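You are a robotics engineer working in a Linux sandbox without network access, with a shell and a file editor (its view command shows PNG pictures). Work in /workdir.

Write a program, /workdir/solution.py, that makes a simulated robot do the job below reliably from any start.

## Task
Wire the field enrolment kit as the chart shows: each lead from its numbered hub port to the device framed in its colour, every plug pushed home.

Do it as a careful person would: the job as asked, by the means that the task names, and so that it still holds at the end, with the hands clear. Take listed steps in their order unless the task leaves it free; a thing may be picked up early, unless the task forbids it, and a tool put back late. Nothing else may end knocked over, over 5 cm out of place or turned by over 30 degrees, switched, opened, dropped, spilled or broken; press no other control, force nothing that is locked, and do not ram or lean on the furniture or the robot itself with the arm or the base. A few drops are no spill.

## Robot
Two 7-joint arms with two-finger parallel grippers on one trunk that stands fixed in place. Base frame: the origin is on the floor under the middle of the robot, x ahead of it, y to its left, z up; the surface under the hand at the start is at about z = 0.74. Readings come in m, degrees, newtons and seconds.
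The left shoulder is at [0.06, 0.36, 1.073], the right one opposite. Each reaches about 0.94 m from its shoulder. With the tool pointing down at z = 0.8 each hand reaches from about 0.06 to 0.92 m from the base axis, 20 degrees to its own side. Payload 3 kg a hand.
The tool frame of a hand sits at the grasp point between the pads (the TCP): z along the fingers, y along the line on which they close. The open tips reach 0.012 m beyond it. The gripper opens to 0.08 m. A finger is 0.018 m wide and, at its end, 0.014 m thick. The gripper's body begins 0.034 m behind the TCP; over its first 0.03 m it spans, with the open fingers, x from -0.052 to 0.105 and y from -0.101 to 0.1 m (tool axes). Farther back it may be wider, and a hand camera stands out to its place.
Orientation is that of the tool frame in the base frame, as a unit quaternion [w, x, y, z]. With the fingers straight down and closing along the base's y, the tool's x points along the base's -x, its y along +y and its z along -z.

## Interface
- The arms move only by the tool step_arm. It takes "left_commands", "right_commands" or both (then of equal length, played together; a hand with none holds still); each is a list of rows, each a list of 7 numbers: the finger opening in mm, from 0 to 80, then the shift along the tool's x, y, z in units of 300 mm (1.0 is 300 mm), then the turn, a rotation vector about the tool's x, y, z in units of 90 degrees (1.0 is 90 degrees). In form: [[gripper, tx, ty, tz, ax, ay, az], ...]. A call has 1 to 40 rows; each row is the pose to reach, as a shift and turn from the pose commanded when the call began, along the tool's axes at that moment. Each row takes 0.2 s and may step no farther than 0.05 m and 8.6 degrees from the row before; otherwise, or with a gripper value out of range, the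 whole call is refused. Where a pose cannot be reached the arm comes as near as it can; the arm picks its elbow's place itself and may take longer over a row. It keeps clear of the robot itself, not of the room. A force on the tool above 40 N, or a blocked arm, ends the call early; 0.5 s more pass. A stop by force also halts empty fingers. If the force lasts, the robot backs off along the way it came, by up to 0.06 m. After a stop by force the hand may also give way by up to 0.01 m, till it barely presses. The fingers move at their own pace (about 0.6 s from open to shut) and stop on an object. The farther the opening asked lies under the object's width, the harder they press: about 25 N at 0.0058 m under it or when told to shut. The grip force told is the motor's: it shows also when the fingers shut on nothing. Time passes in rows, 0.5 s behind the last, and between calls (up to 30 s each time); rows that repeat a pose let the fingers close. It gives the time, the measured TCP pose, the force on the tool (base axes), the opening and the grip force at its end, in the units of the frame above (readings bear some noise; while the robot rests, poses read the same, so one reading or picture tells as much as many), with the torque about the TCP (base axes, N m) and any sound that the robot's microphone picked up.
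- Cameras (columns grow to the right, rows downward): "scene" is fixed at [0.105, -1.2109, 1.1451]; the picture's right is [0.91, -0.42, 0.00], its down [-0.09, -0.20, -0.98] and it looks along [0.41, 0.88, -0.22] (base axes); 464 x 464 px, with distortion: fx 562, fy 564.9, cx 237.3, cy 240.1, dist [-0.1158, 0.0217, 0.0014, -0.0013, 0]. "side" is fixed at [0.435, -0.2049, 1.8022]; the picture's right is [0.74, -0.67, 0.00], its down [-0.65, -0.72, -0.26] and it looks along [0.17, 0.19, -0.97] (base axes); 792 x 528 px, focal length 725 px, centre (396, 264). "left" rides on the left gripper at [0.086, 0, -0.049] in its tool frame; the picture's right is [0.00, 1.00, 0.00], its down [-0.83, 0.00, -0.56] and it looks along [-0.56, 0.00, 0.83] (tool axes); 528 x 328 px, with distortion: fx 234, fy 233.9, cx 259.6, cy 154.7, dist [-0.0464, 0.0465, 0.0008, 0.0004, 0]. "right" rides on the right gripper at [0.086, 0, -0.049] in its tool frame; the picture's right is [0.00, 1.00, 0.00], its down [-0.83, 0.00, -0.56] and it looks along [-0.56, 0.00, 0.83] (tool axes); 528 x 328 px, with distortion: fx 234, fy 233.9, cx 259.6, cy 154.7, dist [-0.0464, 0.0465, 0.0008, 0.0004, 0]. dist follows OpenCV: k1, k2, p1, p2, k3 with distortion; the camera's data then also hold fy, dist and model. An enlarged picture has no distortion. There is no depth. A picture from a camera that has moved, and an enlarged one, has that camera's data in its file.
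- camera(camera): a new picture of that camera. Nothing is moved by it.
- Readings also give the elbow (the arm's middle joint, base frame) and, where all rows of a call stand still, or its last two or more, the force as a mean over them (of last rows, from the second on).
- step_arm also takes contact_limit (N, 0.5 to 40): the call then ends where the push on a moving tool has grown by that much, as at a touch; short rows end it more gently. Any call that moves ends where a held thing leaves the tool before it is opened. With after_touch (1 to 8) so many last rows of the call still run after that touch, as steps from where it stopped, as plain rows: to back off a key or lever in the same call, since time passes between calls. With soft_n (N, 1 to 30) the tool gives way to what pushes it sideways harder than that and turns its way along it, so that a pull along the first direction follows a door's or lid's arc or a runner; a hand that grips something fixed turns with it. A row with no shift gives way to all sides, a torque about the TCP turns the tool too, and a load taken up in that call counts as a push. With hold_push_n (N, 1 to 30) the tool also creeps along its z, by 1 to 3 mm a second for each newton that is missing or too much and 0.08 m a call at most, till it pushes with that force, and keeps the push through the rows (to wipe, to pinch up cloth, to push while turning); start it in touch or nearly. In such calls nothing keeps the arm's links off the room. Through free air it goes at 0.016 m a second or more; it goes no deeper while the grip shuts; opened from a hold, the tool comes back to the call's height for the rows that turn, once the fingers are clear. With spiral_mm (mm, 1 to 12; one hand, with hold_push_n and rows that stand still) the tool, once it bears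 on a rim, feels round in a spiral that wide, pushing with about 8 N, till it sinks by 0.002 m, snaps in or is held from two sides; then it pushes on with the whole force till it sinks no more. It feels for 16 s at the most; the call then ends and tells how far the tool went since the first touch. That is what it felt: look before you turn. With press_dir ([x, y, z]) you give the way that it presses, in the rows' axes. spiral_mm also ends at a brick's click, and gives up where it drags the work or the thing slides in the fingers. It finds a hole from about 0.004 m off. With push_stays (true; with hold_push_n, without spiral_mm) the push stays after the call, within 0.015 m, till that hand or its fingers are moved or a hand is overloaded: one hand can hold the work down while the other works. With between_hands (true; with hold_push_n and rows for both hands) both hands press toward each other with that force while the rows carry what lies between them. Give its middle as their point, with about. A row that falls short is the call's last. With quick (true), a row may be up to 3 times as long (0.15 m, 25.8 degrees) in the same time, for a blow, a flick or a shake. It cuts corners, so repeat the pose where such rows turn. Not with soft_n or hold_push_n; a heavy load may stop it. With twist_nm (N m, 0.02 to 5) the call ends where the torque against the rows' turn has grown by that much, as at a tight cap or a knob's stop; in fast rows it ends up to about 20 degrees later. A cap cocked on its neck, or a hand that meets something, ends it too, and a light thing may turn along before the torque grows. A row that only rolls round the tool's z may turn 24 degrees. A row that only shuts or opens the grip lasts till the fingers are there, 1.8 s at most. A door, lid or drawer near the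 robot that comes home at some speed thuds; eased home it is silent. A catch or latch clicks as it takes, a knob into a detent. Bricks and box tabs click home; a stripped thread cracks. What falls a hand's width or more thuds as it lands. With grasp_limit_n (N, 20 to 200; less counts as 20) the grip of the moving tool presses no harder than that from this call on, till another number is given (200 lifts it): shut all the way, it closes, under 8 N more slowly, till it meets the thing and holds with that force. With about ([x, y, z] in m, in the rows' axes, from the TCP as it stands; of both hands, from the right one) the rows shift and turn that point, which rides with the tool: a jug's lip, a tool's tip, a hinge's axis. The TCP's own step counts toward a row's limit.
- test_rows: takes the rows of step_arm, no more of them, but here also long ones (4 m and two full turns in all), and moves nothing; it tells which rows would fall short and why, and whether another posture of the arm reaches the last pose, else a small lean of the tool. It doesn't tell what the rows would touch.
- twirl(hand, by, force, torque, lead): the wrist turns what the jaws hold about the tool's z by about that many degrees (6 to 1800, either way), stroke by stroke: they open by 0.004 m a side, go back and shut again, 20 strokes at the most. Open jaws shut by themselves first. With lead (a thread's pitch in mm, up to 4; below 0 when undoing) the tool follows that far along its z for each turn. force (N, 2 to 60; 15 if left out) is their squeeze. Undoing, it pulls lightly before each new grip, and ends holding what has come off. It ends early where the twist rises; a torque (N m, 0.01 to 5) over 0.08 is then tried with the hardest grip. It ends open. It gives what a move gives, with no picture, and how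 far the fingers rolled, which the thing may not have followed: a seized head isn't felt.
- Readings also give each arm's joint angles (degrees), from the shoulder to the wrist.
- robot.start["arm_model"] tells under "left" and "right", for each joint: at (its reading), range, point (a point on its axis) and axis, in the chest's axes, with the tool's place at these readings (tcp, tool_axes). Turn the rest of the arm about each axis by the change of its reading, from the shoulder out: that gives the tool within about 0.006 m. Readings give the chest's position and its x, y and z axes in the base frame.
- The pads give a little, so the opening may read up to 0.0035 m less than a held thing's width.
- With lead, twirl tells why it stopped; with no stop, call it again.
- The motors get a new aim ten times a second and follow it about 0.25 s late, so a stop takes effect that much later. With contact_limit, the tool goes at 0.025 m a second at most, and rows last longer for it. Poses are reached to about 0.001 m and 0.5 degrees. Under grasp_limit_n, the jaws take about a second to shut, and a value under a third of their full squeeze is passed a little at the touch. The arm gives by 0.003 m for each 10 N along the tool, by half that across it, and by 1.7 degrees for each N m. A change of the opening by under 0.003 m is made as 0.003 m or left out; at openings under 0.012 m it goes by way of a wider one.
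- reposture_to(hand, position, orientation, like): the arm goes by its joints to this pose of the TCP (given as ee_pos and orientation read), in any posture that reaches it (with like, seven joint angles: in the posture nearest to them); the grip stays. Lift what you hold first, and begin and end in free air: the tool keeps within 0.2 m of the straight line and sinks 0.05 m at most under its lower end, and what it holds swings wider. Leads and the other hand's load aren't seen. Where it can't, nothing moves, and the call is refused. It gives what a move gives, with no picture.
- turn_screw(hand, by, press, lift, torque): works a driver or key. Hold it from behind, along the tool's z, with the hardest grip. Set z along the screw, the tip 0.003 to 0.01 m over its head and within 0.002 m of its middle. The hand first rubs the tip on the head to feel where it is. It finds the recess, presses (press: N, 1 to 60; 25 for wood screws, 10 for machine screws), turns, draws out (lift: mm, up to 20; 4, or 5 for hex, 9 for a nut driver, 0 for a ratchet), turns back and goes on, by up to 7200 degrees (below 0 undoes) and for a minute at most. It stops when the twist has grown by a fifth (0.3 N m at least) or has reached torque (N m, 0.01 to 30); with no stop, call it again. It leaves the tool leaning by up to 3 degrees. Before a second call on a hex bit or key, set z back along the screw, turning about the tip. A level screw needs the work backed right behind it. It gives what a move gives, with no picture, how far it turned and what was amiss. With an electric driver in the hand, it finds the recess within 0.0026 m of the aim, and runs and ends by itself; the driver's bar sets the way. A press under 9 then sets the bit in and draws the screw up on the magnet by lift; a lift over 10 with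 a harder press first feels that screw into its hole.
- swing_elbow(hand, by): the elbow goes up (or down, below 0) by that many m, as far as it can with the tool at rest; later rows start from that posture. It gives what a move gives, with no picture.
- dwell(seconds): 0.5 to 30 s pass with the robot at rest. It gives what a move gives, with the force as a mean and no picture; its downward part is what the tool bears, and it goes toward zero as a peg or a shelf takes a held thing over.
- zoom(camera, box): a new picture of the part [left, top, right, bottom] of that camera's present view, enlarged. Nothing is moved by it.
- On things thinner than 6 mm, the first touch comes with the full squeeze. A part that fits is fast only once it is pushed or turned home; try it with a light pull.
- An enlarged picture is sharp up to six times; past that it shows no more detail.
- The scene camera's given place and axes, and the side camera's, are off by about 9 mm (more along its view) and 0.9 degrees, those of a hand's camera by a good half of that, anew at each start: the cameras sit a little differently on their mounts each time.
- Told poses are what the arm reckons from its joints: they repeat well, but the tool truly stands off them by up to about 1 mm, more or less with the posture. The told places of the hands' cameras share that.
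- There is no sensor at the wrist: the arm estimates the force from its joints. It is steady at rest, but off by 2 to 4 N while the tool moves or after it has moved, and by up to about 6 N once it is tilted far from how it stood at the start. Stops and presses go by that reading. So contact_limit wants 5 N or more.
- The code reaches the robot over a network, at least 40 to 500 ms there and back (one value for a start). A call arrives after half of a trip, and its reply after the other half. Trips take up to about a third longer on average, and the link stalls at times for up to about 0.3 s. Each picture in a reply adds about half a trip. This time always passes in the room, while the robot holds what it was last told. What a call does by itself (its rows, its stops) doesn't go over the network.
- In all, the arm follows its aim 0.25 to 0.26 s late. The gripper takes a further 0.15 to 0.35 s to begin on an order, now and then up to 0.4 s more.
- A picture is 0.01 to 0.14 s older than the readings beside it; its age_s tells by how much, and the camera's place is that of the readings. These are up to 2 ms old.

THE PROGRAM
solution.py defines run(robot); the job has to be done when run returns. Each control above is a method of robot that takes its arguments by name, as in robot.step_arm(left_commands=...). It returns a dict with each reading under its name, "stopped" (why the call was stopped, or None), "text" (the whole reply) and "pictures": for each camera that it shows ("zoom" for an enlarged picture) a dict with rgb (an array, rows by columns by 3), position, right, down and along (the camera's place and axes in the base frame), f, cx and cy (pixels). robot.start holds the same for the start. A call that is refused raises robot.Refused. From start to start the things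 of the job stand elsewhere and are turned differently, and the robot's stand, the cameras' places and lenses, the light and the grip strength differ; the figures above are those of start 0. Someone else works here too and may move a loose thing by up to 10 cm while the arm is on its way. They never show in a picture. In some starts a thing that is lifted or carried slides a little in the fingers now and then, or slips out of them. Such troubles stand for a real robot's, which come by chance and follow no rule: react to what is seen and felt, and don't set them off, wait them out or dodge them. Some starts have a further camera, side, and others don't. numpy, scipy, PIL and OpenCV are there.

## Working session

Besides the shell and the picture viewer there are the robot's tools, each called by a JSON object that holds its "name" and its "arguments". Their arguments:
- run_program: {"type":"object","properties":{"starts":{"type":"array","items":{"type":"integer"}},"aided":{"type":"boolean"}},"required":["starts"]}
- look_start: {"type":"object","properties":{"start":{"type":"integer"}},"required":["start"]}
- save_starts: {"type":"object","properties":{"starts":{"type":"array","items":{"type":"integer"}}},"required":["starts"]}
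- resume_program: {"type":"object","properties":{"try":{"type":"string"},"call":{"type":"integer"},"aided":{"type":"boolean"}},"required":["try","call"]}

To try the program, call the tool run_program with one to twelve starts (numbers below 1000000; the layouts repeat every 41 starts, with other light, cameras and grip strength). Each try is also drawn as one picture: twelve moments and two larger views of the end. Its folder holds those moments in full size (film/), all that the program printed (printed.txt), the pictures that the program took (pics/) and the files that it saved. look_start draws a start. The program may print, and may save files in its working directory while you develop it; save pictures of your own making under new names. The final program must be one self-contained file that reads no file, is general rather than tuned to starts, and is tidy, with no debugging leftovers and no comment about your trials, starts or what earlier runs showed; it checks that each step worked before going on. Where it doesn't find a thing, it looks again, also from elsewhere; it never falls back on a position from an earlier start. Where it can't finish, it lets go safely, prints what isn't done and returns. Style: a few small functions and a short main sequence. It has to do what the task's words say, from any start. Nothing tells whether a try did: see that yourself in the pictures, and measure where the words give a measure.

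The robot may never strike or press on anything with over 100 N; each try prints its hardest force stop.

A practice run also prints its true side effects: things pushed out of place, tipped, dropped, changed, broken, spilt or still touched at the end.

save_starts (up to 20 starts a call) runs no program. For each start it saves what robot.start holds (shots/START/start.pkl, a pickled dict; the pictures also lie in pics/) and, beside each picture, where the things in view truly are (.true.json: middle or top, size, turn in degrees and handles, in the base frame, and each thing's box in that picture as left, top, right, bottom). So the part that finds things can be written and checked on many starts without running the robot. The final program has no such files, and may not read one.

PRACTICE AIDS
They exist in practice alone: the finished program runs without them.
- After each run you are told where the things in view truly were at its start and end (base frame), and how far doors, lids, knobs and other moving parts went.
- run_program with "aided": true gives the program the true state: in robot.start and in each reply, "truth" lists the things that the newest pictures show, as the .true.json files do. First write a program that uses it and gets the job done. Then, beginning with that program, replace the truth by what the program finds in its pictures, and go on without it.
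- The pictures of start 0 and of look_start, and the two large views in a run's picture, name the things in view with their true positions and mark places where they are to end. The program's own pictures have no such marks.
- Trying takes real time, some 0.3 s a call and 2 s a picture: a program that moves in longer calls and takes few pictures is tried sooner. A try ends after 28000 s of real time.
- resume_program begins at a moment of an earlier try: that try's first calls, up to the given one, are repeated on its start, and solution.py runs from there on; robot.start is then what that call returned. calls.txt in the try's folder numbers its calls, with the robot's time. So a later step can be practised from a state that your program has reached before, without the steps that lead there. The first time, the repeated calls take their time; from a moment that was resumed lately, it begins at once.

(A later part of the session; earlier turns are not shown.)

```bash
cd /workdir && cat src/b_kit.py
```

```text
# ---------------------------------------------------------------- finding the kit

def match_hub(view):
    """The best match (score, x, y) of the hub's white strip with its seven ports."""
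    strip = np.zeros((21, 150), np.float32)
    strip[4:17, 7:143] = 1
    for port in range(7):
        strip[9:12, 15 + 19 * port:21 + 19 * port] = 0
    ys, zs = np.arange(-0.9, 0.9, 0.002), PORT_Z + 0.002 * np.arange(-10, 11)
    matches = []
    for x in np.arange(0.35, 1.0, 0.003):
        face = np.ascontiguousarray(view.sample(mesh(x, ys, zs)).mean(2).T)
        whole = cv2.matchTemplate(face, strip, cv2.TM_CCOEFF_NORMED)[0]
        ports = cv2.matchTemplate(face[9:12, 9:-9], strip[9:12, 9:-9], cv2.TM_CCOEFF_NORMED)[0]
        scores = np.minimum(whole, ports)
        matches.append((scores.max(), x, ys[scores.argmax() + 75]))
    return max(matches)


def find_hub(robot, hands):
    """Set both hands' frames roughly on the hub, looking from other places if the first pictures miss it."""
    best = max(match_hub(View(robot.start["pictures"][hand.name], hand.frame, hand.mount)) for hand in hands)
    for x, y in ((0.35, 0.1), (0.5, 0.1), (0.35, 0.45), (0.5, 0.45)):
        for hand, other in (hands, hands[::-1]):
            if best[0] < 0.6:
                other.park()
                hand.move([x, y * hand.side, 0.3, 0, 5, 0], hold=1)
                best = max(best, match_hub(hand.look()))
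    for hand in hands:
        hand.set_frame([best[1], best[2], TABLE_Z, 0.0])
    return best[0] > 0.5


def see_ports(view):
    """The pixels of the hub's ports, as (port index, pixel) pairs: dark spots on the white strip."""
    pitch = 0.0004
    ys, zs = np.arange(-0.16, 0.16, pitch), PORT_Z + np.arange(-0.032, 0.032, pitch)
    face = cv2.GaussianBlur(view.sample(mesh(0.0, ys, zs)).mean(2), (0, 0), 0.8)
    strip = np.minimum(ndimage.grey_closing(face, (61, 1)), ndimage.grey_closing(face, (1, 33)))
    dark = (strip - face) / (strip + 5)
    labels, _ = ndimage.label(dark > 0.3)
    found = []
    for index, box in enumerate(ndimage.find_objects(labels), 1):
        spot = labels == index
        width, height = (pitch * (side.stop - side.start) for side in box)
        if (0.005 < width < 0.019 and 0.004 < height < 0.013 and spot[box].mean() > 0.68
                and strip[spot].mean() > 0.5 * np.percentile(face, 90)):
            weight = np.clip((dark - 0.15) / 0.25, 0, 1) * ndimage.binary_dilation(spot, iterations=3)
            y, z = np.array([ys[0], zs[0]]) + pitch * np.array(ndimage.center_of_mass(weight))
            port = np.abs(PORT_Y - y).argmin()
            if abs(PORT_Y[port] - y) < 0.016 and abs(z - PORT_Z) < 0.02:
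                found.append((port, view.project([0.0, y, z])))
    return found


def calibrate(hand):
    """Look at the hub from several sides and fit the kit's frame and the camera's mounting to its ports."""
    pictures, start = [], np.concatenate([hand.frame, hand.mount])
    spread = np.array([0.03, 0.03, 0.0005, 0.03, 0.006, 0.006, 0.006, 0.6, 0.6, 0.6])

    def misfit(state):
        errors = [View(picture, state[:4], state[4:]).project(mesh(0.0, PORT_Y, PORT_Z))[list(ports)] - pixels
                  for picture, ports, pixels in pictures]
        return np.concatenate([error.ravel() / 0.4 for error in errors] + [(state - start) / spread])

    for yaw, pitch, distance in ((0, 15, 0.31), (-35, 15, 0.22), (0, 3, 0.22), (0, 27, 0.21), (35, 15, 0.22),
                                 (20, 27, 0.28), (-20, 27, 0.28)):
        pose = aim([0.0, 0.0, PORT_Z + 0.01], yaw * hand.side, pitch, distance)
        if len(pictures) < 5 and hand.spare_reach(pose) > 0 and hand.move(pose, grip=80, hold=2):
            view = hand.look([100, 30, 420, 229])
            found = see_ports(view)
            if len(found) >= 4:
                pictures.append((view.picture, *zip(*found)))
                state = optimize.least_squares(misfit, start, loss="soft_l1", x_scale=spread).x
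                hand.mount = state[4:]
                hand.set_frame(state[:4])
    return len(pictures) >= 3


def chroma(rgb, table):
    """Colours against the table's: hue and strength as a complex number, and the brightness."""
    ratio = (rgb + 4) / (table + 4)
    light = ratio.mean(-1)
    red, green, blue = np.moveaxis(ratio, -1, 0)
    return ((red - blue) / 2 ** 0.5 + 1j * (2 * green - red - blue) / 6 ** 0.5) / light, light


def table_colour(view):
    colours = view.sample(mesh(np.arange(-0.3, -0.02, 0.005), np.arange(-0.5, 0.5, 0.005), 0.0)).reshape(-1, 3)
    return np.median(colours[colours[:, 0] > 1.25 * colours[:, 2]], 0)


def name_colours(tints):
    """Give each of these tints the name of a different lead; also returns the worst mismatch."""
    known = np.array([kind.strength * np.exp(1j * np.radians(kind.hue)) for kind in KINDS.values()])
    mismatch = np.abs(np.asarray(tints)[:, None] - known)
    rows, columns = optimize.linear_sum_assignment(mismatch ** 2)
    return [list(KINDS)[column] for column in columns], mismatch[rows, columns].max()


def see_chart(view):
    """The colours of the chart's bars from the first line down, or None."""
    ys, zs = np.arange(-0.17, 0.17, 0.001), np.arange(0.30, 0.06, -0.001)
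    sheet = view.sample(mesh(0.075, ys, zs) + np.outer(zs, [0.45, 0, 0]))
    paper = np.median(sheet.reshape(-1, 3), 0)
    bars = ndimage.binary_opening(np.abs(chroma(sheet, paper)[0]) > 0.25, np.ones((80, 4)))
    labels, count = ndimage.label(bars.sum(0) > 80)
    if count != len(KINDS) - 1:
        return None
    lines = np.array(ndimage.center_of_mass(bars.sum(0), labels, range(1, count + 1)))[:, 0]
    across = np.flatnonzero(bars.sum(1) > 0.5 * bars.sum(1).max())
    spacing = np.median(np.diff(lines))
    if np.diff(lines).max() > 1.5 * spacing:
        white = lines[np.diff(lines).argmax()] + spacing
    else:
        numbers = sheet[across[-1] + 3:across[-1] + 25].mean((0, 2))
        white = min(lines[0] - spacing, lines[-1] + spacing, key=lambda line: np.interp(line, range(len(zs)), numbers))
    lines = np.clip(np.sort([*lines, white]), 0, len(zs) - 1).astype(int)
    colours = np.median(sheet[across[10:-10]][:, lines], 0)
    names, mismatch = name_colours(chroma(colours, paper * [1.2, 1.0, 0.82])[0])
    return names if mismatch < 0.45 else None


def read_chart(hand):
    for yaw, pitch, distance in ((0, 35, 0.36), (-15, 30, 0.40), (15, 40, 0.40)):
        hand.move(aim([0.13, 0.0, 0.17], yaw, pitch, distance), hold=1)
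        names = see_chart(hand.look())
        if names:
            return names
    return None


def see_frames(view, side):
    """The coloured frames on the devices at one side of the hub, as (y, z, tint)."""
    pitch = 0.0005
    ys, zs = side * np.arange(0.15, 0.50, pitch), PORT_Z + np.arange(-0.024, 0.024, pitch)
    face = cv2.GaussianBlur(view.sample(mesh(0.0, ys, zs)), (0, 0), 1.0)
    shade, contrasts, colours = np.log(face + 20), [], []
    for axis, offset, size in ((0, 35, (4, 44, 1)), (1, 25, (64, 4, 1))):
        line = ndimage.uniform_filter(shade, size)
        ridge = [line - np.roll(line, step, axis) for step in (-6, 6)]
        ridge = np.where(ridge[0] * ridge[1] > 0, (ridge[0] + ridge[1]) / 2, 0)
        contrasts += [np.roll(ridge, step, axis) for step in (-offset, offset)]
        colours += [np.roll(ndimage.uniform_filter(face, size), step, axis) for step in (-offset, offset)]
    mean = np.mean(contrasts, 0)
    strength = np.linalg.norm(mean, axis=-1)
    score = np.min(np.sum(contrasts * mean, -1), 0) / (strength + 1e-6)
    score[:, :28] = score[:, -28:] = 0
    frames = []
    for i, j in np.argwhere((score == ndimage.maximum_filter(score, (101, 101))) & (score > 0.09)):
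        weight = np.maximum(strength[i - 4:i + 5, j - 4:j + 5] - 0.7 * strength[i, j], 0)
        if weight.shape == (9, 9):
            di, dj = np.array(ndimage.center_of_mass(weight)) - 4
            tint = chroma(np.median([colour[i, j] for colour in colours], 0), table_colour(view))[0]
            frames.append((ys[i] + side * pitch * di, zs[j] + pitch * dj, tint))
    return frames


def nearest_hand(hands, pose):
    """The hand that reaches this pose best; the others make way."""
    hand = max(hands, key=lambda each: each.spare_reach(np.array(pose)))
    return take_turn(hands, hand)


def take_turn(hands, hand):
    for other in hands:
        if other is not hand:
            other.park()
    return hand


def find_devices(hands):
    """The y of each colour's device socket, or None."""
    frames = []
    for yaw, pitch, distance in ((0, 18, 0.23), (0, 28, 0.28), (15, 22, 0.26)):
        for side in (1, -1):
            pose = aim([0.0, 0.31 * side, 0.05], yaw * side, pitch, distance)
            hand = nearest_hand(hands, pose)
            hand.move(pose, hold=2)
            frames += [frame for frame in see_frames(hand.look([80, 5, 440, 229]), side)
                       if all(abs(frame[0] - known[0]) > 0.03 for known in frames)]
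        if len(frames) == len(KINDS):
            return dict(zip(name_colours([tint for _, _, tint in frames])[0], [y for y, _, _ in frames]))
    return None
```

```bash
cd /workdir && cat src/c_scene.py
```

```text
# ---------------------------------------------------------------- seeing the leads

def lead_masks(top, table):
    """For each colour, how surely (0 to 1) each pixel of a top view shows that lead."""
    tint, light = chroma(top, table)
    bare = ((np.abs(tint) < 0.16) & (light > 0.3)).astype(np.float32)[..., None]
    share = cv2.blur(bare, (51, 51))
    nearby = (cv2.blur(top * bare, (51, 51)) + 0.02 * table) / (share[..., None] + 0.02)
    hue, strength = np.degrees(np.angle(tint)), np.abs(tint)
    vivid = [name for name in KINDS if name != "white"]
    off_hue = np.stack([np.abs(wrap(hue - KINDS[name].hue)) for name in vivid])
    nearest = np.where((off_hue.min(0) < 35) & (light > 0.15), off_hue.argmin(0), -1)
    masks = {name: np.clip((strength / KINDS[name].strength - 0.4) / 0.3, 0, 1) * (nearest == index)
             for index, name in enumerate(vivid)}
    pale, bright = chroma(top, nearby)
    masks["white"] = (np.clip((-pale.real - 0.06) / 0.07, 0, 1) * np.clip((bright - 0.85) / 0.25, 0, 1)
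                      * (strength < 0.48) * (np.abs(tint.imag) < 0.11) * (share > 0.2))
    return masks


def along(plug, forward, sideways):
    """Points (x, y) given ahead of and to the left of a plug's middle."""
    cos, sin = direction(plug.heading)
    return np.stack([plug.x + forward * cos - sideways * sin, plug.y + forward * sin + sideways * cos], -1)


class Scene:
    """A map of the table in front of the kit, in millimetres: a mask for each lead, and the loose plugs."""

    def __init__(self, xs=(-0.34, -0.002), ys=(-0.58, 0.58)):
        self.points = mesh(np.arange(*xs, 0.001), np.arange(*ys, 0.001), 0.0055)
        self.masks = {name: np.zeros(self.points.shape[:2], np.float32) for name in KINDS}
        self.seen_from = np.full(self.points.shape[:2], np.inf)
        self.plugs = []

    def read(self, mask, points):
        index = np.moveaxis((points - self.points[0, 0, :2]) / 0.001, -1, 0)
        return ndimage.map_coordinates(mask, index, order=1)

    def others(self, colour):
        return np.max([mask for name, mask in self.masks.items() if name != colour], 0)

    def without(self, plug):
        rest = copy.copy(self)
        rest.plugs = [other for other in self.plugs if other != plug]
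        return rest

    def add(self, view):
        top = view.sample(self.points)
        visible = ndimage.minimum_filter(top.sum(2), 5) > 0
        distance = np.where(visible, np.linalg.norm(self.points - view.origin, axis=-1), np.inf)
        closer, self.seen_from = distance < self.seen_from, np.minimum(distance, self.seen_from)
        for name, mask in lead_masks(top, table_colour(view)).items():
            mask = (mask * visible).astype(np.float32)
            self.masks[name][closer] = mask[closer]
            self.plugs += self.find_plugs(name, mask, view)
        kept = []
        for plug in sorted(self.plugs, key=lambda each: -each.score):
            if all(np.hypot(plug.x - other.x, plug.y - other.y) > (0.024 if plug.colour == other.colour else 0.008)
                   for other in kept):
                kept.append(plug)
        self.plugs = kept
        return self

    def find_plugs(self, colour, mask, view):
        bulk = cv2.GaussianBlur(mask, (0, 0), 4.0)
        peaks = np.argwhere((bulk == cv2.dilate(bulk, np.ones((21, 21)))) & (bulk > 0.55))
        peaks = sorted(peaks, key=lambda peak: -bulk[tuple(peak)])[:8]
        kind = KINDS[colour]
        plugs = [self.fit_plug(colour, mask, view, *self.points[tuple(peak)][:2], *section)
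                 for peak in peaks for section in ((kind.width, kind.height), (kind.height, kind.width))]
        return [plug for plug in plugs if plug.score > 0.6]

    def fit_plug(self, colour, mask, view, x, y, width, height):
        """Fit the outline of a plug's body, with the cord leaving it at the back, to a lead's mask."""
        smear = (np.array([x, y]) - view.origin[:2]) / view.origin[2] * (height / 2 - 0.001)
        unit, heading = np.linspace(-1, 1, 5), 0.0
        for reach, swing, count in ((0.009, 180, 37), (0.003, 12, 9), (0.001, 3, 7)):
            shifts = np.linspace(-reach, reach, 7)
            trials = mesh(x + shifts, y + shifts, heading + np.linspace(-swing, swing, count)).reshape(-1, 3)
            plugs = Plug(colour, *trials.T[..., None], 0)
            cos, sin = direction(plugs.heading)
            long = HALF_BODY + np.abs(smear[0] * cos + smear[1] * sin)
            wide = width / 2 + np.abs(smear[1] * cos - smear[0] * sin)

            def mean(forward, sideways):
                return self.read(mask, along(plugs, forward, sideways)).mean(1)

            def edges(gap):
                ends = np.array([-0.36, 0.36]) * width
                return (mean(0.011 * unit, wide + gap) + mean(0.011 * unit, -wide - gap)
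                        + 0.7 * mean(long + gap, ends * 0.8) + 0.7 * mean(-long - gap, ends)) / 3.4

            cord = mean(-0.030 + 0.008 * unit, 0.0) - mean(0.034 + 0.006 * unit, 0.0)
            scores = 0.55 * edges(-0.0015) + 0.25 * mean(0.012 * unit, 0.0) - 0.6 * edges(0.002) + 0.2 * cord
            x, y, heading = trials[scores.argmax()]
        return Plug(colour, x, y, wrap(heading), scores.max())

    def trace(self, plug, length=0.16):
        """Points every 4 mm along the cord behind a plug."""
        points, heading = [along(plug, -0.024, 0.0)], plug.heading + 180
        across = np.linspace(-0.006, 0.006, 13)
        while len(points) * 0.004 < length:
            ahead = Plug(plug.colour, *points[-1], heading, 0)
            weight = self.read(self.masks[plug.colour], along(ahead, 0.004, across))
            offset = weight @ across / (weight.sum() + 0.5)
            points.append(along(ahead, 0.004, offset))
            heading += 0.3 * np.degrees(offset / 0.004)
        return np.array(points)


def sees_plug_in(view, colour, y):
    """Whether a plug of this colour stands out from the socket at y."""
    kind = KINDS[colour]
    top = mesh(np.linspace(-0.027, -0.019, 5), y + np.linspace(-0.3, 0.3, 5) * kind.width, PORT_Z + kind.height / 2)
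    tint, light = chroma(view.sample(top), table_colour(view))
    alike = np.abs(tint - kind.strength * np.exp(1j * np.radians(kind.hue))) < 0.33
    return np.mean(alike & (light > (0.9 if colour == "white" else 0.42))) > 0.55


def edge_contrast(view, points, step):
    """How sharply (0 to 1) the colour changes across these points, in the direction of the step."""
    sides = np.array([view.sample(points + step), view.sample(points - step)])
    change = np.log((sides[0] + 12) / (sides[1] + 12)) * (sides.sum(-1, keepdims=True) > 0).all(0)
    size = np.linalg.norm(change - 0.6 * change.mean(-1, keepdims=True), axis=-1)
    return np.minimum(size / 0.25, 0.85) + 0.15 * size / (size + 0.3)


def see_held(view, pivot, middle, kind):
    """By how much a held plug sits higher (m) and tips its nose up (degrees) about a pivot than it should."""
    view.rgb = cv2.GaussianBlur(view.rgb, (0, 0), 1.2)
    trials = mesh(np.arange(-0.007, 0.007, 0.00025), [-0.0012, 0.0, 0.0012], np.arange(-12, 60)).reshape(-1, 3)
    lift, aside, tilt = trials.T
    cos, sin = direction(tilt)

    def line(forward, up):
        x, _, z = middle - pivot + [forward, 0, up]
        points = pivot + np.stack([x * cos - z * sin, aside, x * sin + z * cos + lift], -1)
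        return points[:, None] + mesh(0.0, kind.width * np.array([-0.38, -0.31, 0.31, 0.38]), 0.0)

    long, high, step = HALF_BODY - 0.0008, kind.height / 2 - 0.0003, np.array([0, 0, 0.0005])
    edges = edge_contrast(view, line(long, high), step) + edge_contrast(view, line(-long, -high), step)
    inside = np.log(12 + view.sample(np.hstack([line(long, high - 0.001), line(0, high), line(-long, high),
                                                line(-long, 0), line(-long, 0.001 - high)])))
    mottle = np.linalg.norm((inside - inside.mean(-1, keepdims=True)).std(1), axis=-1)
    best = np.argmax(edges.mean(1) - 2 * mottle - 0.007 * np.abs(tilt) - 25 * np.abs(lift))
    return lift[best], tilt[best]
```

```bash
cd /workdir && cat src/d_act.py
```

```text
# ---------------------------------------------------------------- the job's state

class Job:
    """The hands and the sockets' places and states. A socket is (colour, "hub" or "device")."""

    def __init__(self, hands, chart, devices):
        self.hands, self.chart = hands, chart
        self.sockets = {(colour, "hub"): y for colour, y in zip(chart, PORT_Y)}
        self.sockets.update({(colour, "device"): y for colour, y in devices.items()})
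        self.filled, self.pushed_home = set(), set()
        self.attempts = {socket: [] for socket in self.sockets}

    def unfinished(self):
        return [socket for socket in self.sockets if socket not in self.filled & self.pushed_home]

    def loose_ends(self, colour):
        return 2 - sum(socket[0] == colour for socket in self.filled)

    def clearance(self, pose, opening):
        """The least distance (m) between a hand in this pose and the kit with its plugs."""
        span, unit = opening / 2 + 0.014, np.linspace(-1, 1, 21)
        outline = [mesh([-0.009, 0.009], span * unit, [0.012, -0.01]),
                   mesh([-0.020, 0.0, 0.020], 0.101 * unit, [-0.034, -0.05, -0.07, -0.09]),
                   mesh(-0.036 + 0.016 * unit, [-0.02, 0.0, 0.02], [-0.046, -0.06]),
                   mesh([0.06, 0.085, 0.105], [-0.03, 0.0, 0.03], [-0.04, -0.07])]
        points = pose[:3] + np.vstack([part.reshape(-1, 3) for part in outline]) @ tool_axes(*pose[3:]).T
        blocks = [(0.0, 0.0, 0.16, HUB_HEIGHT)]
        blocks += [(0.0, y, 0.036, KINDS[colour].device) for (colour, end), y in self.sockets.items() if end != "hub"]
        blocks += [(-0.031, self.sockets[socket], KINDS[socket[0]].width / 2, PORT_Z + 0.0065) for socket in self.filled]
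        return min(np.max([front - points[:, 0], np.abs(points[:, 1] - y) - half, points[:, 2] - top], 0).min()
                   for front, y, half, top in blocks)


def survey(job):
    """Map the leads and see which sockets are filled; look again from elsewhere while a plug is missing."""
    scene, job.filled = Scene(), set()
    first = 1 if min(job.hands, key=lambda hand: abs(hand.pose[1])).pose[1] > 0 else -1
    places = [(-0.165, 0.25 * first, 0.28), (-0.165, -0.25 * first, 0.28), (-0.14, 0.0, 0.24),
              (-0.11, 0.36, 0.2), (-0.11, -0.36, 0.2), (-0.24, 0.3, 0.24), (-0.24, -0.3, 0.24)]
    for count, place in enumerate(places):
        sure = [plug.colour for plug in scene.plugs if plug.score > 0.68]
        if count >= 2 and all(sure.count(colour) >= job.loose_ends(colour) for colour in KINDS):
            break
        pose = np.array([*place, 0, -15, 0])
        hand = max(job.hands, key=lambda each: each.spare_reach(pose))
        travel(job, hand, pose, grip=80)
        view = hand.look()
        scene.add(view)
        job.filled |= {socket for socket, y in job.sockets.items()
                       if job.attempts[socket] and sees_plug_in(view, socket[0], y)}
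    scene.plugs = [plug for colour in KINDS
                   for plug in [each for each in scene.plugs if each.colour == colour][:job.loose_ends(colour)]]
    return scene


def make_way(job, hand, y):
    for other in job.hands:
        if other is not hand and other.side * (other.pose[1] - y) < 0.42:
            other.park()


def travel(job, hand, *poses, **options):
    """Move the empty hand over the kit and the leads to the first pose and on. Returns whether it got there."""
    goal = np.array(poses[0])
    make_way(job, hand, goal[1])
    for again in (False, True):
        if again or abs(hand.reading("joint angles")[2]) > 70:
            hand.unwind()
        height = max(0.125, min(hand.pose[2], goal[2]))
        hand.move([*hand.pose[:2], max(hand.pose[2], height)], [*goal[:2], max(goal[2], height), *goal[3:]], *poses,
                  hold=1, **options)
        if hand.off_by(poses[-1]) < 0.005:
            return True
    return False


# ---------------------------------------------------------------- picking up

# A hold: the hand's pitch, its place back from and to the left of a plug's middle, and its spin from the plug's heading.
Hold = namedtuple("Hold", "pitch back left spin cost")
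Grasp = namedtuple("Grasp", "hand pose opening back left spin cost")
SOCKET_HOLDS = [Hold(pitch, back, 0.0, 0, cost) for pitch, back, cost in
                ((14, 0.006, 0.0), (14, 0.010, 0.1), (24, 0.007, 0.1), (24, 0.011, 0.15), (32, 0.009, 0.25))]
# These only serve to lay a plug elsewhere: a pinch on its two end faces, which gets at a plug right beside
# the kit, and holds from the front or on the cord.
HOLDS = SOCKET_HOLDS + [Hold(pitch, 0.0, -way * offset, 90 * way, cost) for way in (1, -1)
                        for pitch, offset, cost in ((25, 0.0085, 0.9), (32, 0.0102, 1.0), (32, 0.0135, 1.1))]
HOLDS += [Hold(14, back, 0.0, spin, 1.2 + abs(back) * 5)
          for back in (-0.009, 0.003, 0.044, 0.06, 0.076, 0.092) for spin in (0, 180)]


def on_cord(hold):
    return hold.back > HALF_BODY


def on_ends(hold):
    return abs(hold.spin) == 90


def fits_socket(hold):
    return hold.spin == 0 and 0.005 < hold.back < HALF_BODY


def girth(hold, kind):
    return 2 * HALF_BODY if on_ends(hold) else CORD_WIDTH if on_cord(hold) else kind.width


def low_edge(pitch, roll=0.0, opening=0.0):
    """How far the fingertips' lowest edge lies under the TCP."""
    cos, sin = direction(pitch)
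    return 0.012 * cos + 0.009 * sin + (opening / 2 + 0.014) * abs(direction(roll)[1])


def plugs_within(scene, frame, forward, sideways):
    """Whether a plug reaches into a box that is given ahead of and to both sides of a frame."""
    for plug in scene.plugs:
        kind = KINDS[plug.colour]
        outline = along(plug, np.linspace(-0.019, HALF_BODY + 0.6 * kind.tip, 14)[:, None],
                        np.linspace(-0.5, 0.5, 5) * kind.width).reshape(-1, 2)
        ahead, left = ((outline - [frame.x, frame.y]) @ turn("z", frame.heading)[:2, :2]).T
        if ((forward[0] < ahead) & (ahead < forward[1]) & (np.abs(left) < sideways)).any():
            return True
    return False


def pose_at(spot, grasp):
    """The hand's pose that lays the held plug on a spot."""
    yaw = grasp.pose[3] + wrap(spot.heading + grasp.spin - grasp.pose[3])
    return np.array([*along(spot, -grasp.back, grasp.left), grasp.pose[2], yaw, grasp.pose[4], 0])


def socket_pose(job, socket, grasp, gap=0.0):
    """The hand's pose with the held plug's body this far before its socket."""
    rise = grasp.pose[2] - KINDS[socket[0]].height / 2
    return np.array([-gap - HALF_BODY - grasp.back, job.sockets[socket], PORT_Z + rise, 0, grasp.pose[4], 0])


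def can_insert(job, socket, grasp):
    home = socket_pose(job, socket, grasp)
    return (fits_socket(grasp) and home[4] > 5 and grasp.hand.spare_reach(home) > -0.002
            and job.clearance(home, KINDS[socket[0]].width) > 0.001)


def hold_place(scene, plug, hold):
    """The hand's place and yaw for this hold."""
    if not on_cord(hold):
        return Plug(plug.colour, *along(plug, -hold.back, hold.left), plug.heading + hold.spin, 0)
    cord, index = scene.trace(plug), round((hold.back - 0.024) / 0.004)
    ahead = cord[index - 2] - cord[index + 2]
    return Plug(plug.colour, *cord[index], np.degrees(np.arctan2(ahead[1], ahead[0])) + hold.spin, 0)


def plan_hold(scene, cords, plug, hold):
    """The hand's place, its opening, the fingertips' height and the cost of the other cords there; or None."""
    kind, place, pads = KINDS[plug.colour], hold_place(scene, plug, hold), np.linspace(-0.007, 0.013, 10)[:, None]
    opening = girth(hold, kind) + (0.007 if on_ends(hold) else 0.005)
    reach, across = opening / 2 + 0.0145, np.linspace(-1, 1, 31)
    if plugs_within(scene.without(plug), place, pads[[0, -1], 0], reach):
        return None
    if on_ends(hold):
        over = scene.read(cords, along(plug, 0.022 * across[:, None] - 0.011, 0.3 * kind.width * across)).mean()
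        return place, opening, kind.height - 0.0058 - 0.6 * (abs(hold.left) - 0.0095), 20 * over
    under = scene.read(cords, along(place, pads, reach * across)).mean()
    over = scene.read(cords, along(place, pads, 0.3 * girth(hold, kind) * across)).mean()
    if on_cord(hold):
        return place, opening, 0.0005, 12 * under + 8 * over
    return place, opening, 0.004 if under > 0.02 else 0.001, 2 * under + 8 * over


def plan_grasps(job, scene, plug, socket, holds=HOLDS):
    """The ways to take this plug for this socket, the best first."""
    cords, grasps = scene.others(plug.colour), []
    for hold in holds:
        plan = plan_hold(scene, cords, plug, hold)
        for hand, lean in itertools.product(job.hands, (0, 4) if fits_socket(hold) else (0,)) if plan else ():
            place, opening, height, crowding = plan
            yaw = wrap(place.heading + 45 * hand.side) - 45 * hand.side
            roll = -lean * np.sign(direction(yaw)[1])
            pose = np.array([place.x, place.y, height + low_edge(hold.pitch, roll, opening), yaw, hold.pitch, roll])
            if hand.spare_reach(pose) > 0 and job.clearance(pose, opening) > (0.001 if on_ends(hold) else 0.003):
                grasp = Grasp(hand, pose, opening, *hold[1:])
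                spare = min(hand.spare_reach(socket_pose(job, socket, grasp)), hand.spare_reach(pose))
                tried = job.attempts[socket].count((hand, hold.back, hold.spin))
                relay = fits_socket(grasp) and not can_insert(job, socket, grasp)
                cost = hold.cost + crowding + 0.01 * lean + 0.35 * tried + 0.9 * relay - 0.3 * spare
                grasps.append(grasp._replace(cost=cost))
    return sorted(grasps, key=lambda grasp: grasp.cost)


def grips(hand, size, give=0.0017):
    """Whether the shut fingers hold something of this size."""
    return -give < hand.reading("opening") - size < give - 0.001


def holding(grasp, kind):
    if on_ends(grasp) or on_cord(grasp):
        return grips(grasp.hand, girth(grasp, kind), 0.003)
    return grips(grasp.hand, kind.width) or grips(grasp.hand, kind.height)


def look_closely(job, plug, socket, grasp):
    """Look at the plug from close by. Returns a grasp like this one that fits what is seen now, or None."""
    hand = grasp.hand
    if not travel(job, hand, aim([plug.x, plug.y, 0.005], grasp.pose[3], 14, 0.16), grip=1000 * grasp.opening):
        return None
    scene = Scene((max(plug.x - 0.14, -0.37), min(plug.x + 0.14, -0.002)), (plug.y - 0.14, plug.y + 0.14))
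    seen = [each for each in scene.add(hand.look()).plugs
            if each.colour == plug.colour and np.hypot(each.x - plug.x, each.y - plug.y) < 0.02]
    return next((each for plug in seen[:1] for each in plan_grasps(job, scene, plug, socket) if each.hand is hand
                 and each.cost < grasp.cost + 0.8 and abs(each.pose[3] - grasp.pose[3]) < 45), None)


def pick(grasp, kind):
    """Come down on the plug and take it. Returns the grasp as it came out, or None."""
    hand, above = grasp.hand, grasp.pose + [0, 0, 0.016, 0, 0, 0]
    hand.move(above + [0, 0, 0.035, 0, 0, 0], above, grip=1000 * grasp.opening, hold=1)
    if hand.off_by(above) < 0.003:
        hand.move(grasp.pose, step=0.004, contact_limit=7)
    if hand.off_by(grasp.pose) < (0.011 if on_ends(grasp) else 0.007):
        hand.shift(grip=0, hold=1, touching=True)
        if holding(grasp, kind):
            return grasp._replace(pose=hand.measured())
        hand.shift(grip=1000 * grasp.opening, hold=1)
    hand.shift(dz=0.06)
    return None


# ---------------------------------------------------------------- plugging in and laying down

def carry(job, hand, goal):
    """Take the held plug to a pose before the kit, by a way that lays the slack cord down without a twist."""
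    start, across = hand.pose, goal[1] - hand.pose[1]
    make_way(job, hand, goal[1])
    bight = [min(start[0] + 0.25 * abs(across), -0.1), start[1] + 0.4 * across, 0.062, 0.4 * start[3]]
    front = [np.clip(start[0], -0.2, -0.15), goal[1], 0.06, *goal[3:]]
    hand.move([*start[:2], 0.04], bight, front, goal, step=0.03, hold=1)
    return hand.off_by(goal) < 0.005


def regauge(grasp, kind):
    """The grasp, corrected by a picture of how the plug really sits between the fingers."""
    hand = grasp.hand
    pose = hand.measured()
    pivot = pose[:3] + 0.008 * tool_axes(*pose[3:])[:, 2]
    middle = pose[:3] + [grasp.back, 0, kind.height / 2 - grasp.pose[2]]
    lift, tilt = see_held(hand.look([170, 195, 362, 314]), pivot, middle, kind)
    if abs(tilt) <= 5:
        return grasp._replace(pose=grasp.pose - [0, 0, lift + 0.02 * direction(tilt)[1], 0, 0, 0])
    back, _, up = middle - pivot + turn("y", tilt) @ (pivot - pose[:3] + [0, 0, lift])
    return grasp._replace(back=back, pose=np.array([*grasp.pose[:2], kind.height / 2 - up, 0, pose[4] - tilt, 0]))


def push_home(hand, rim):
    """Push the plug ever harder until it snaps in, unless its tip stays on the socket's rim."""
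    for force in (16, 20, 24, 28, 31, 33):
        x = hand.measured()[0]
        if hand.snapped or (force > 24 and x < rim + 0.004):
            break
        hand.move([x + force / 3300], step=0.004, hold=1, touching=True)
    return hand.snapped


def let_go(hand, kind):
    hand.move(hand.measured()[:1], touching=True)
    hand.shift(grip=1000 * kind.width + 6, hold=1)
    hand.move(hand.pose[:3] + [-0.004, 0, 0.02], hand.pose[:3] + [-0.02, 0, 0.06])


def plug_in(job, socket, grasp):
    """Carry the held plug to its socket and push it home. Returns the grasp as it is now."""
    hand, kind = grasp.hand, KINDS[socket[0]]
    arrived = carry(job, hand, socket_pose(job, socket, grasp, kind.tip + 0.022))
    for feel in (False, True):
        if not arrived or not grips(hand, kind.width):
            break
        grasp = regauge(grasp, kind)
        if not can_insert(job, socket, grasp):
            break
        rim, hand.snapped = socket_pose(job, socket, grasp, kind.tip), False
        hand.move(rim - [0.012, 0, 0, 0, 0, 0], rim - [0.005, 0, 0, 0, 0, 0], hold=1)
        hand.move(socket_pose(job, socket, grasp), step=0.002, contact_limit=7)
        if feel:
            hand.shift(hold=9, hold_push_n=18, spiral_mm=4, press_dir=tool_axes(*hand.pose[3:])[0].tolist())
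            hand.pose = hand.measured()
        if push_home(hand, rim[0]):
            let_go(hand, kind)
            job.pushed_home.add(socket)
            break
        hand.move([rim[0] - 0.008], rim - [0.022, 0, 0, 0, 0, 0], step=0.01, hold=1)
    return grasp


def reseat(job, socket):
    """Take hold of a plug that sits in its socket without having been heard to snap in, and push it home."""
    kind = KINDS[socket[0]]
    job.filled.remove(socket)
    for hand, pitch in itertools.product(job.hands, (14, 24, 32)):
        grasp = Grasp(hand, np.array([0, 0, 0.001 + low_edge(pitch), 0, pitch, 0]), 0, 0.009, 0, 0, 0)
        pose = socket_pose(job, socket, grasp, 0.002)
        if can_insert(job, socket, grasp) and travel(job, hand, pose + [-0.004, 0, 0.03, 0, 0, 0],
                                                     grip=1000 * kind.width + 6):
            hand.move(pose, step=0.004, contact_limit=7)
            hand.shift(grip=0, hold=1, touching=True)
            if grips(hand, kind.width):
                hand.snapped = False
                push_home(hand, -np.inf)
                job.pushed_home.add(socket)
            return let_go(hand, kind)


def far_end(job, scene, plug):
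    """Where the other end of this plug's lead is, and whether it is plugged in."""
    for socket in job.filled:
        if socket[0] == plug.colour:
            return np.array([-2 * HALF_BODY, job.sockets[socket]]), True
    ends = [[other.x, other.y] for other in scene.plugs if other.colour == plug.colour and other != plug]
    return np.array(ends[0] if ends else scene.trace(plug, CORD_SPAN)[-1]), False


def free_spot(job, scene, plug, socket, grasp, stretch):
    """The hand's pose that lays the held plug where it is easy to take again, with its cord stretched if asked."""
    hand, (anchor, plugged), spots = grasp.hand, far_end(job, scene, plug), []
    cords, unit, room = scene.others(plug.colour), np.linspace(-1, 1, 13), 0.05 if stretch else 0.032
    taut = CORD_SPAN if stretch else np.hypot(plug.x - anchor[0], plug.y - anchor[1])
    for x, y in itertools.product(np.arange(-0.262, -0.11, 0.009), np.arange(-0.51, 0.52, 0.015)):
        span, outward = np.hypot(x - anchor[0], y - anchor[1]), np.degrees(np.arctan2(y - anchor[1], x - anchor[0]))
        if span > CORD_SPAN + 0.1 * (not plugged) or np.hypot(x - plug.x, y - plug.y) < 0.03:
            continue
        for heading in {outward} if stretch else {np.clip(plug.heading, -most, most) for most in (100, 50)}:
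            spot = Plug(plug.colour, x, y, heading, 0)
            pose = pose_at(spot, grasp)
            under = scene.read(cords, along(spot, 0.03 * unit[:, None], 0.8 * room * unit)).mean(0)
            cost = (0.6 * np.linalg.norm(pose[:2] - hand.pose[:2]) + 0.002 * abs(wrap(heading - plug.heading))
                    + under.mean() + 3 * under[3:10].mean() + (4 if stretch else 1) * max(taut - span, 0))
            spots.append((cost, spot))
    for _, spot in sorted(spots):
        pose = pose_at(spot, grasp)
        if (hand.spare_reach(pose) > 0 and not plugs_within(scene, spot, (-0.036 - grasp.back, 0.036), room)
                and job.clearance(pose, grasp.opening) > 0.003 + 0.03 * stretch
                and any(can_insert(job, socket, each) for each in plan_grasps(job, scene, spot, socket, HOLDS[:4]))):
            return pose
    return pose_at(plug, grasp)


def roll_flat(hand, kind):
    """Roll the plug between the fingers off its side with a rising stroke of one pad: one way, else the other."""
    low = np.array([*hand.pose[:2], 0.003 + low_edge(hand.pose[4])])
    for way in (1, -1):
        aside = way * np.append(direction(hand.pose[3] + 90), 0.0)
        start, low = low + (0.021 - kind.height / 2) * aside, low + 0.022 * aside
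        hand.shift(grip=46, hold=2)
        hand.move(start, start + 0.03 * aside + [0, 0, 0.016], step=0.004)
        hand.move(hand.pose[:3] + [0, 0, 0.008], low + [0, 0, 0.024], low + [0, 0, 0.012], step=0.015)
        hand.move(low, step=0.004, contact_limit=7)
        hand.shift(grip=0, hold=1, touching=True)
        if not grips(hand, kind.height):
            break


def lay_down(job, scene, plug, socket, grasp):
    """Lay the held plug on a free spot. One that lay on its side is rolled flat there, with its cord stretched."""
    hand, kind = grasp.hand, KINDS[plug.colour]
    grasp = grasp._replace(pose=np.array([*grasp.pose[:3], hand.pose[3], max(grasp.pose[4], -20), 0]))
    on_side = not (on_ends(grasp) or on_cord(grasp) or grips(hand, kind.width))
    pose = free_spot(job, scene.without(plug), plug, socket, grasp, on_side)
    make_way(job, hand, pose[1])
    x, y, z = hand.pose[:3]
    high = pose[2] + 0.03
    hand.move([x - 0.002, y, max(z, high - 0.012)], [min(x, -0.08), y, high], [*pose[:2], high, *pose[3:]],
              step=0.02, contact_limit=12)
    hand.move([*hand.pose[:2], pose[2]], step=0.004, contact_limit=7)
    if on_side and job.clearance(hand.pose, grasp.opening) > 0.03:
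        roll_flat(hand, kind)
    hand.shift(grip=1000 * grasp.opening + 4, hold=3)
    hand.shift(dz=0.06)
```

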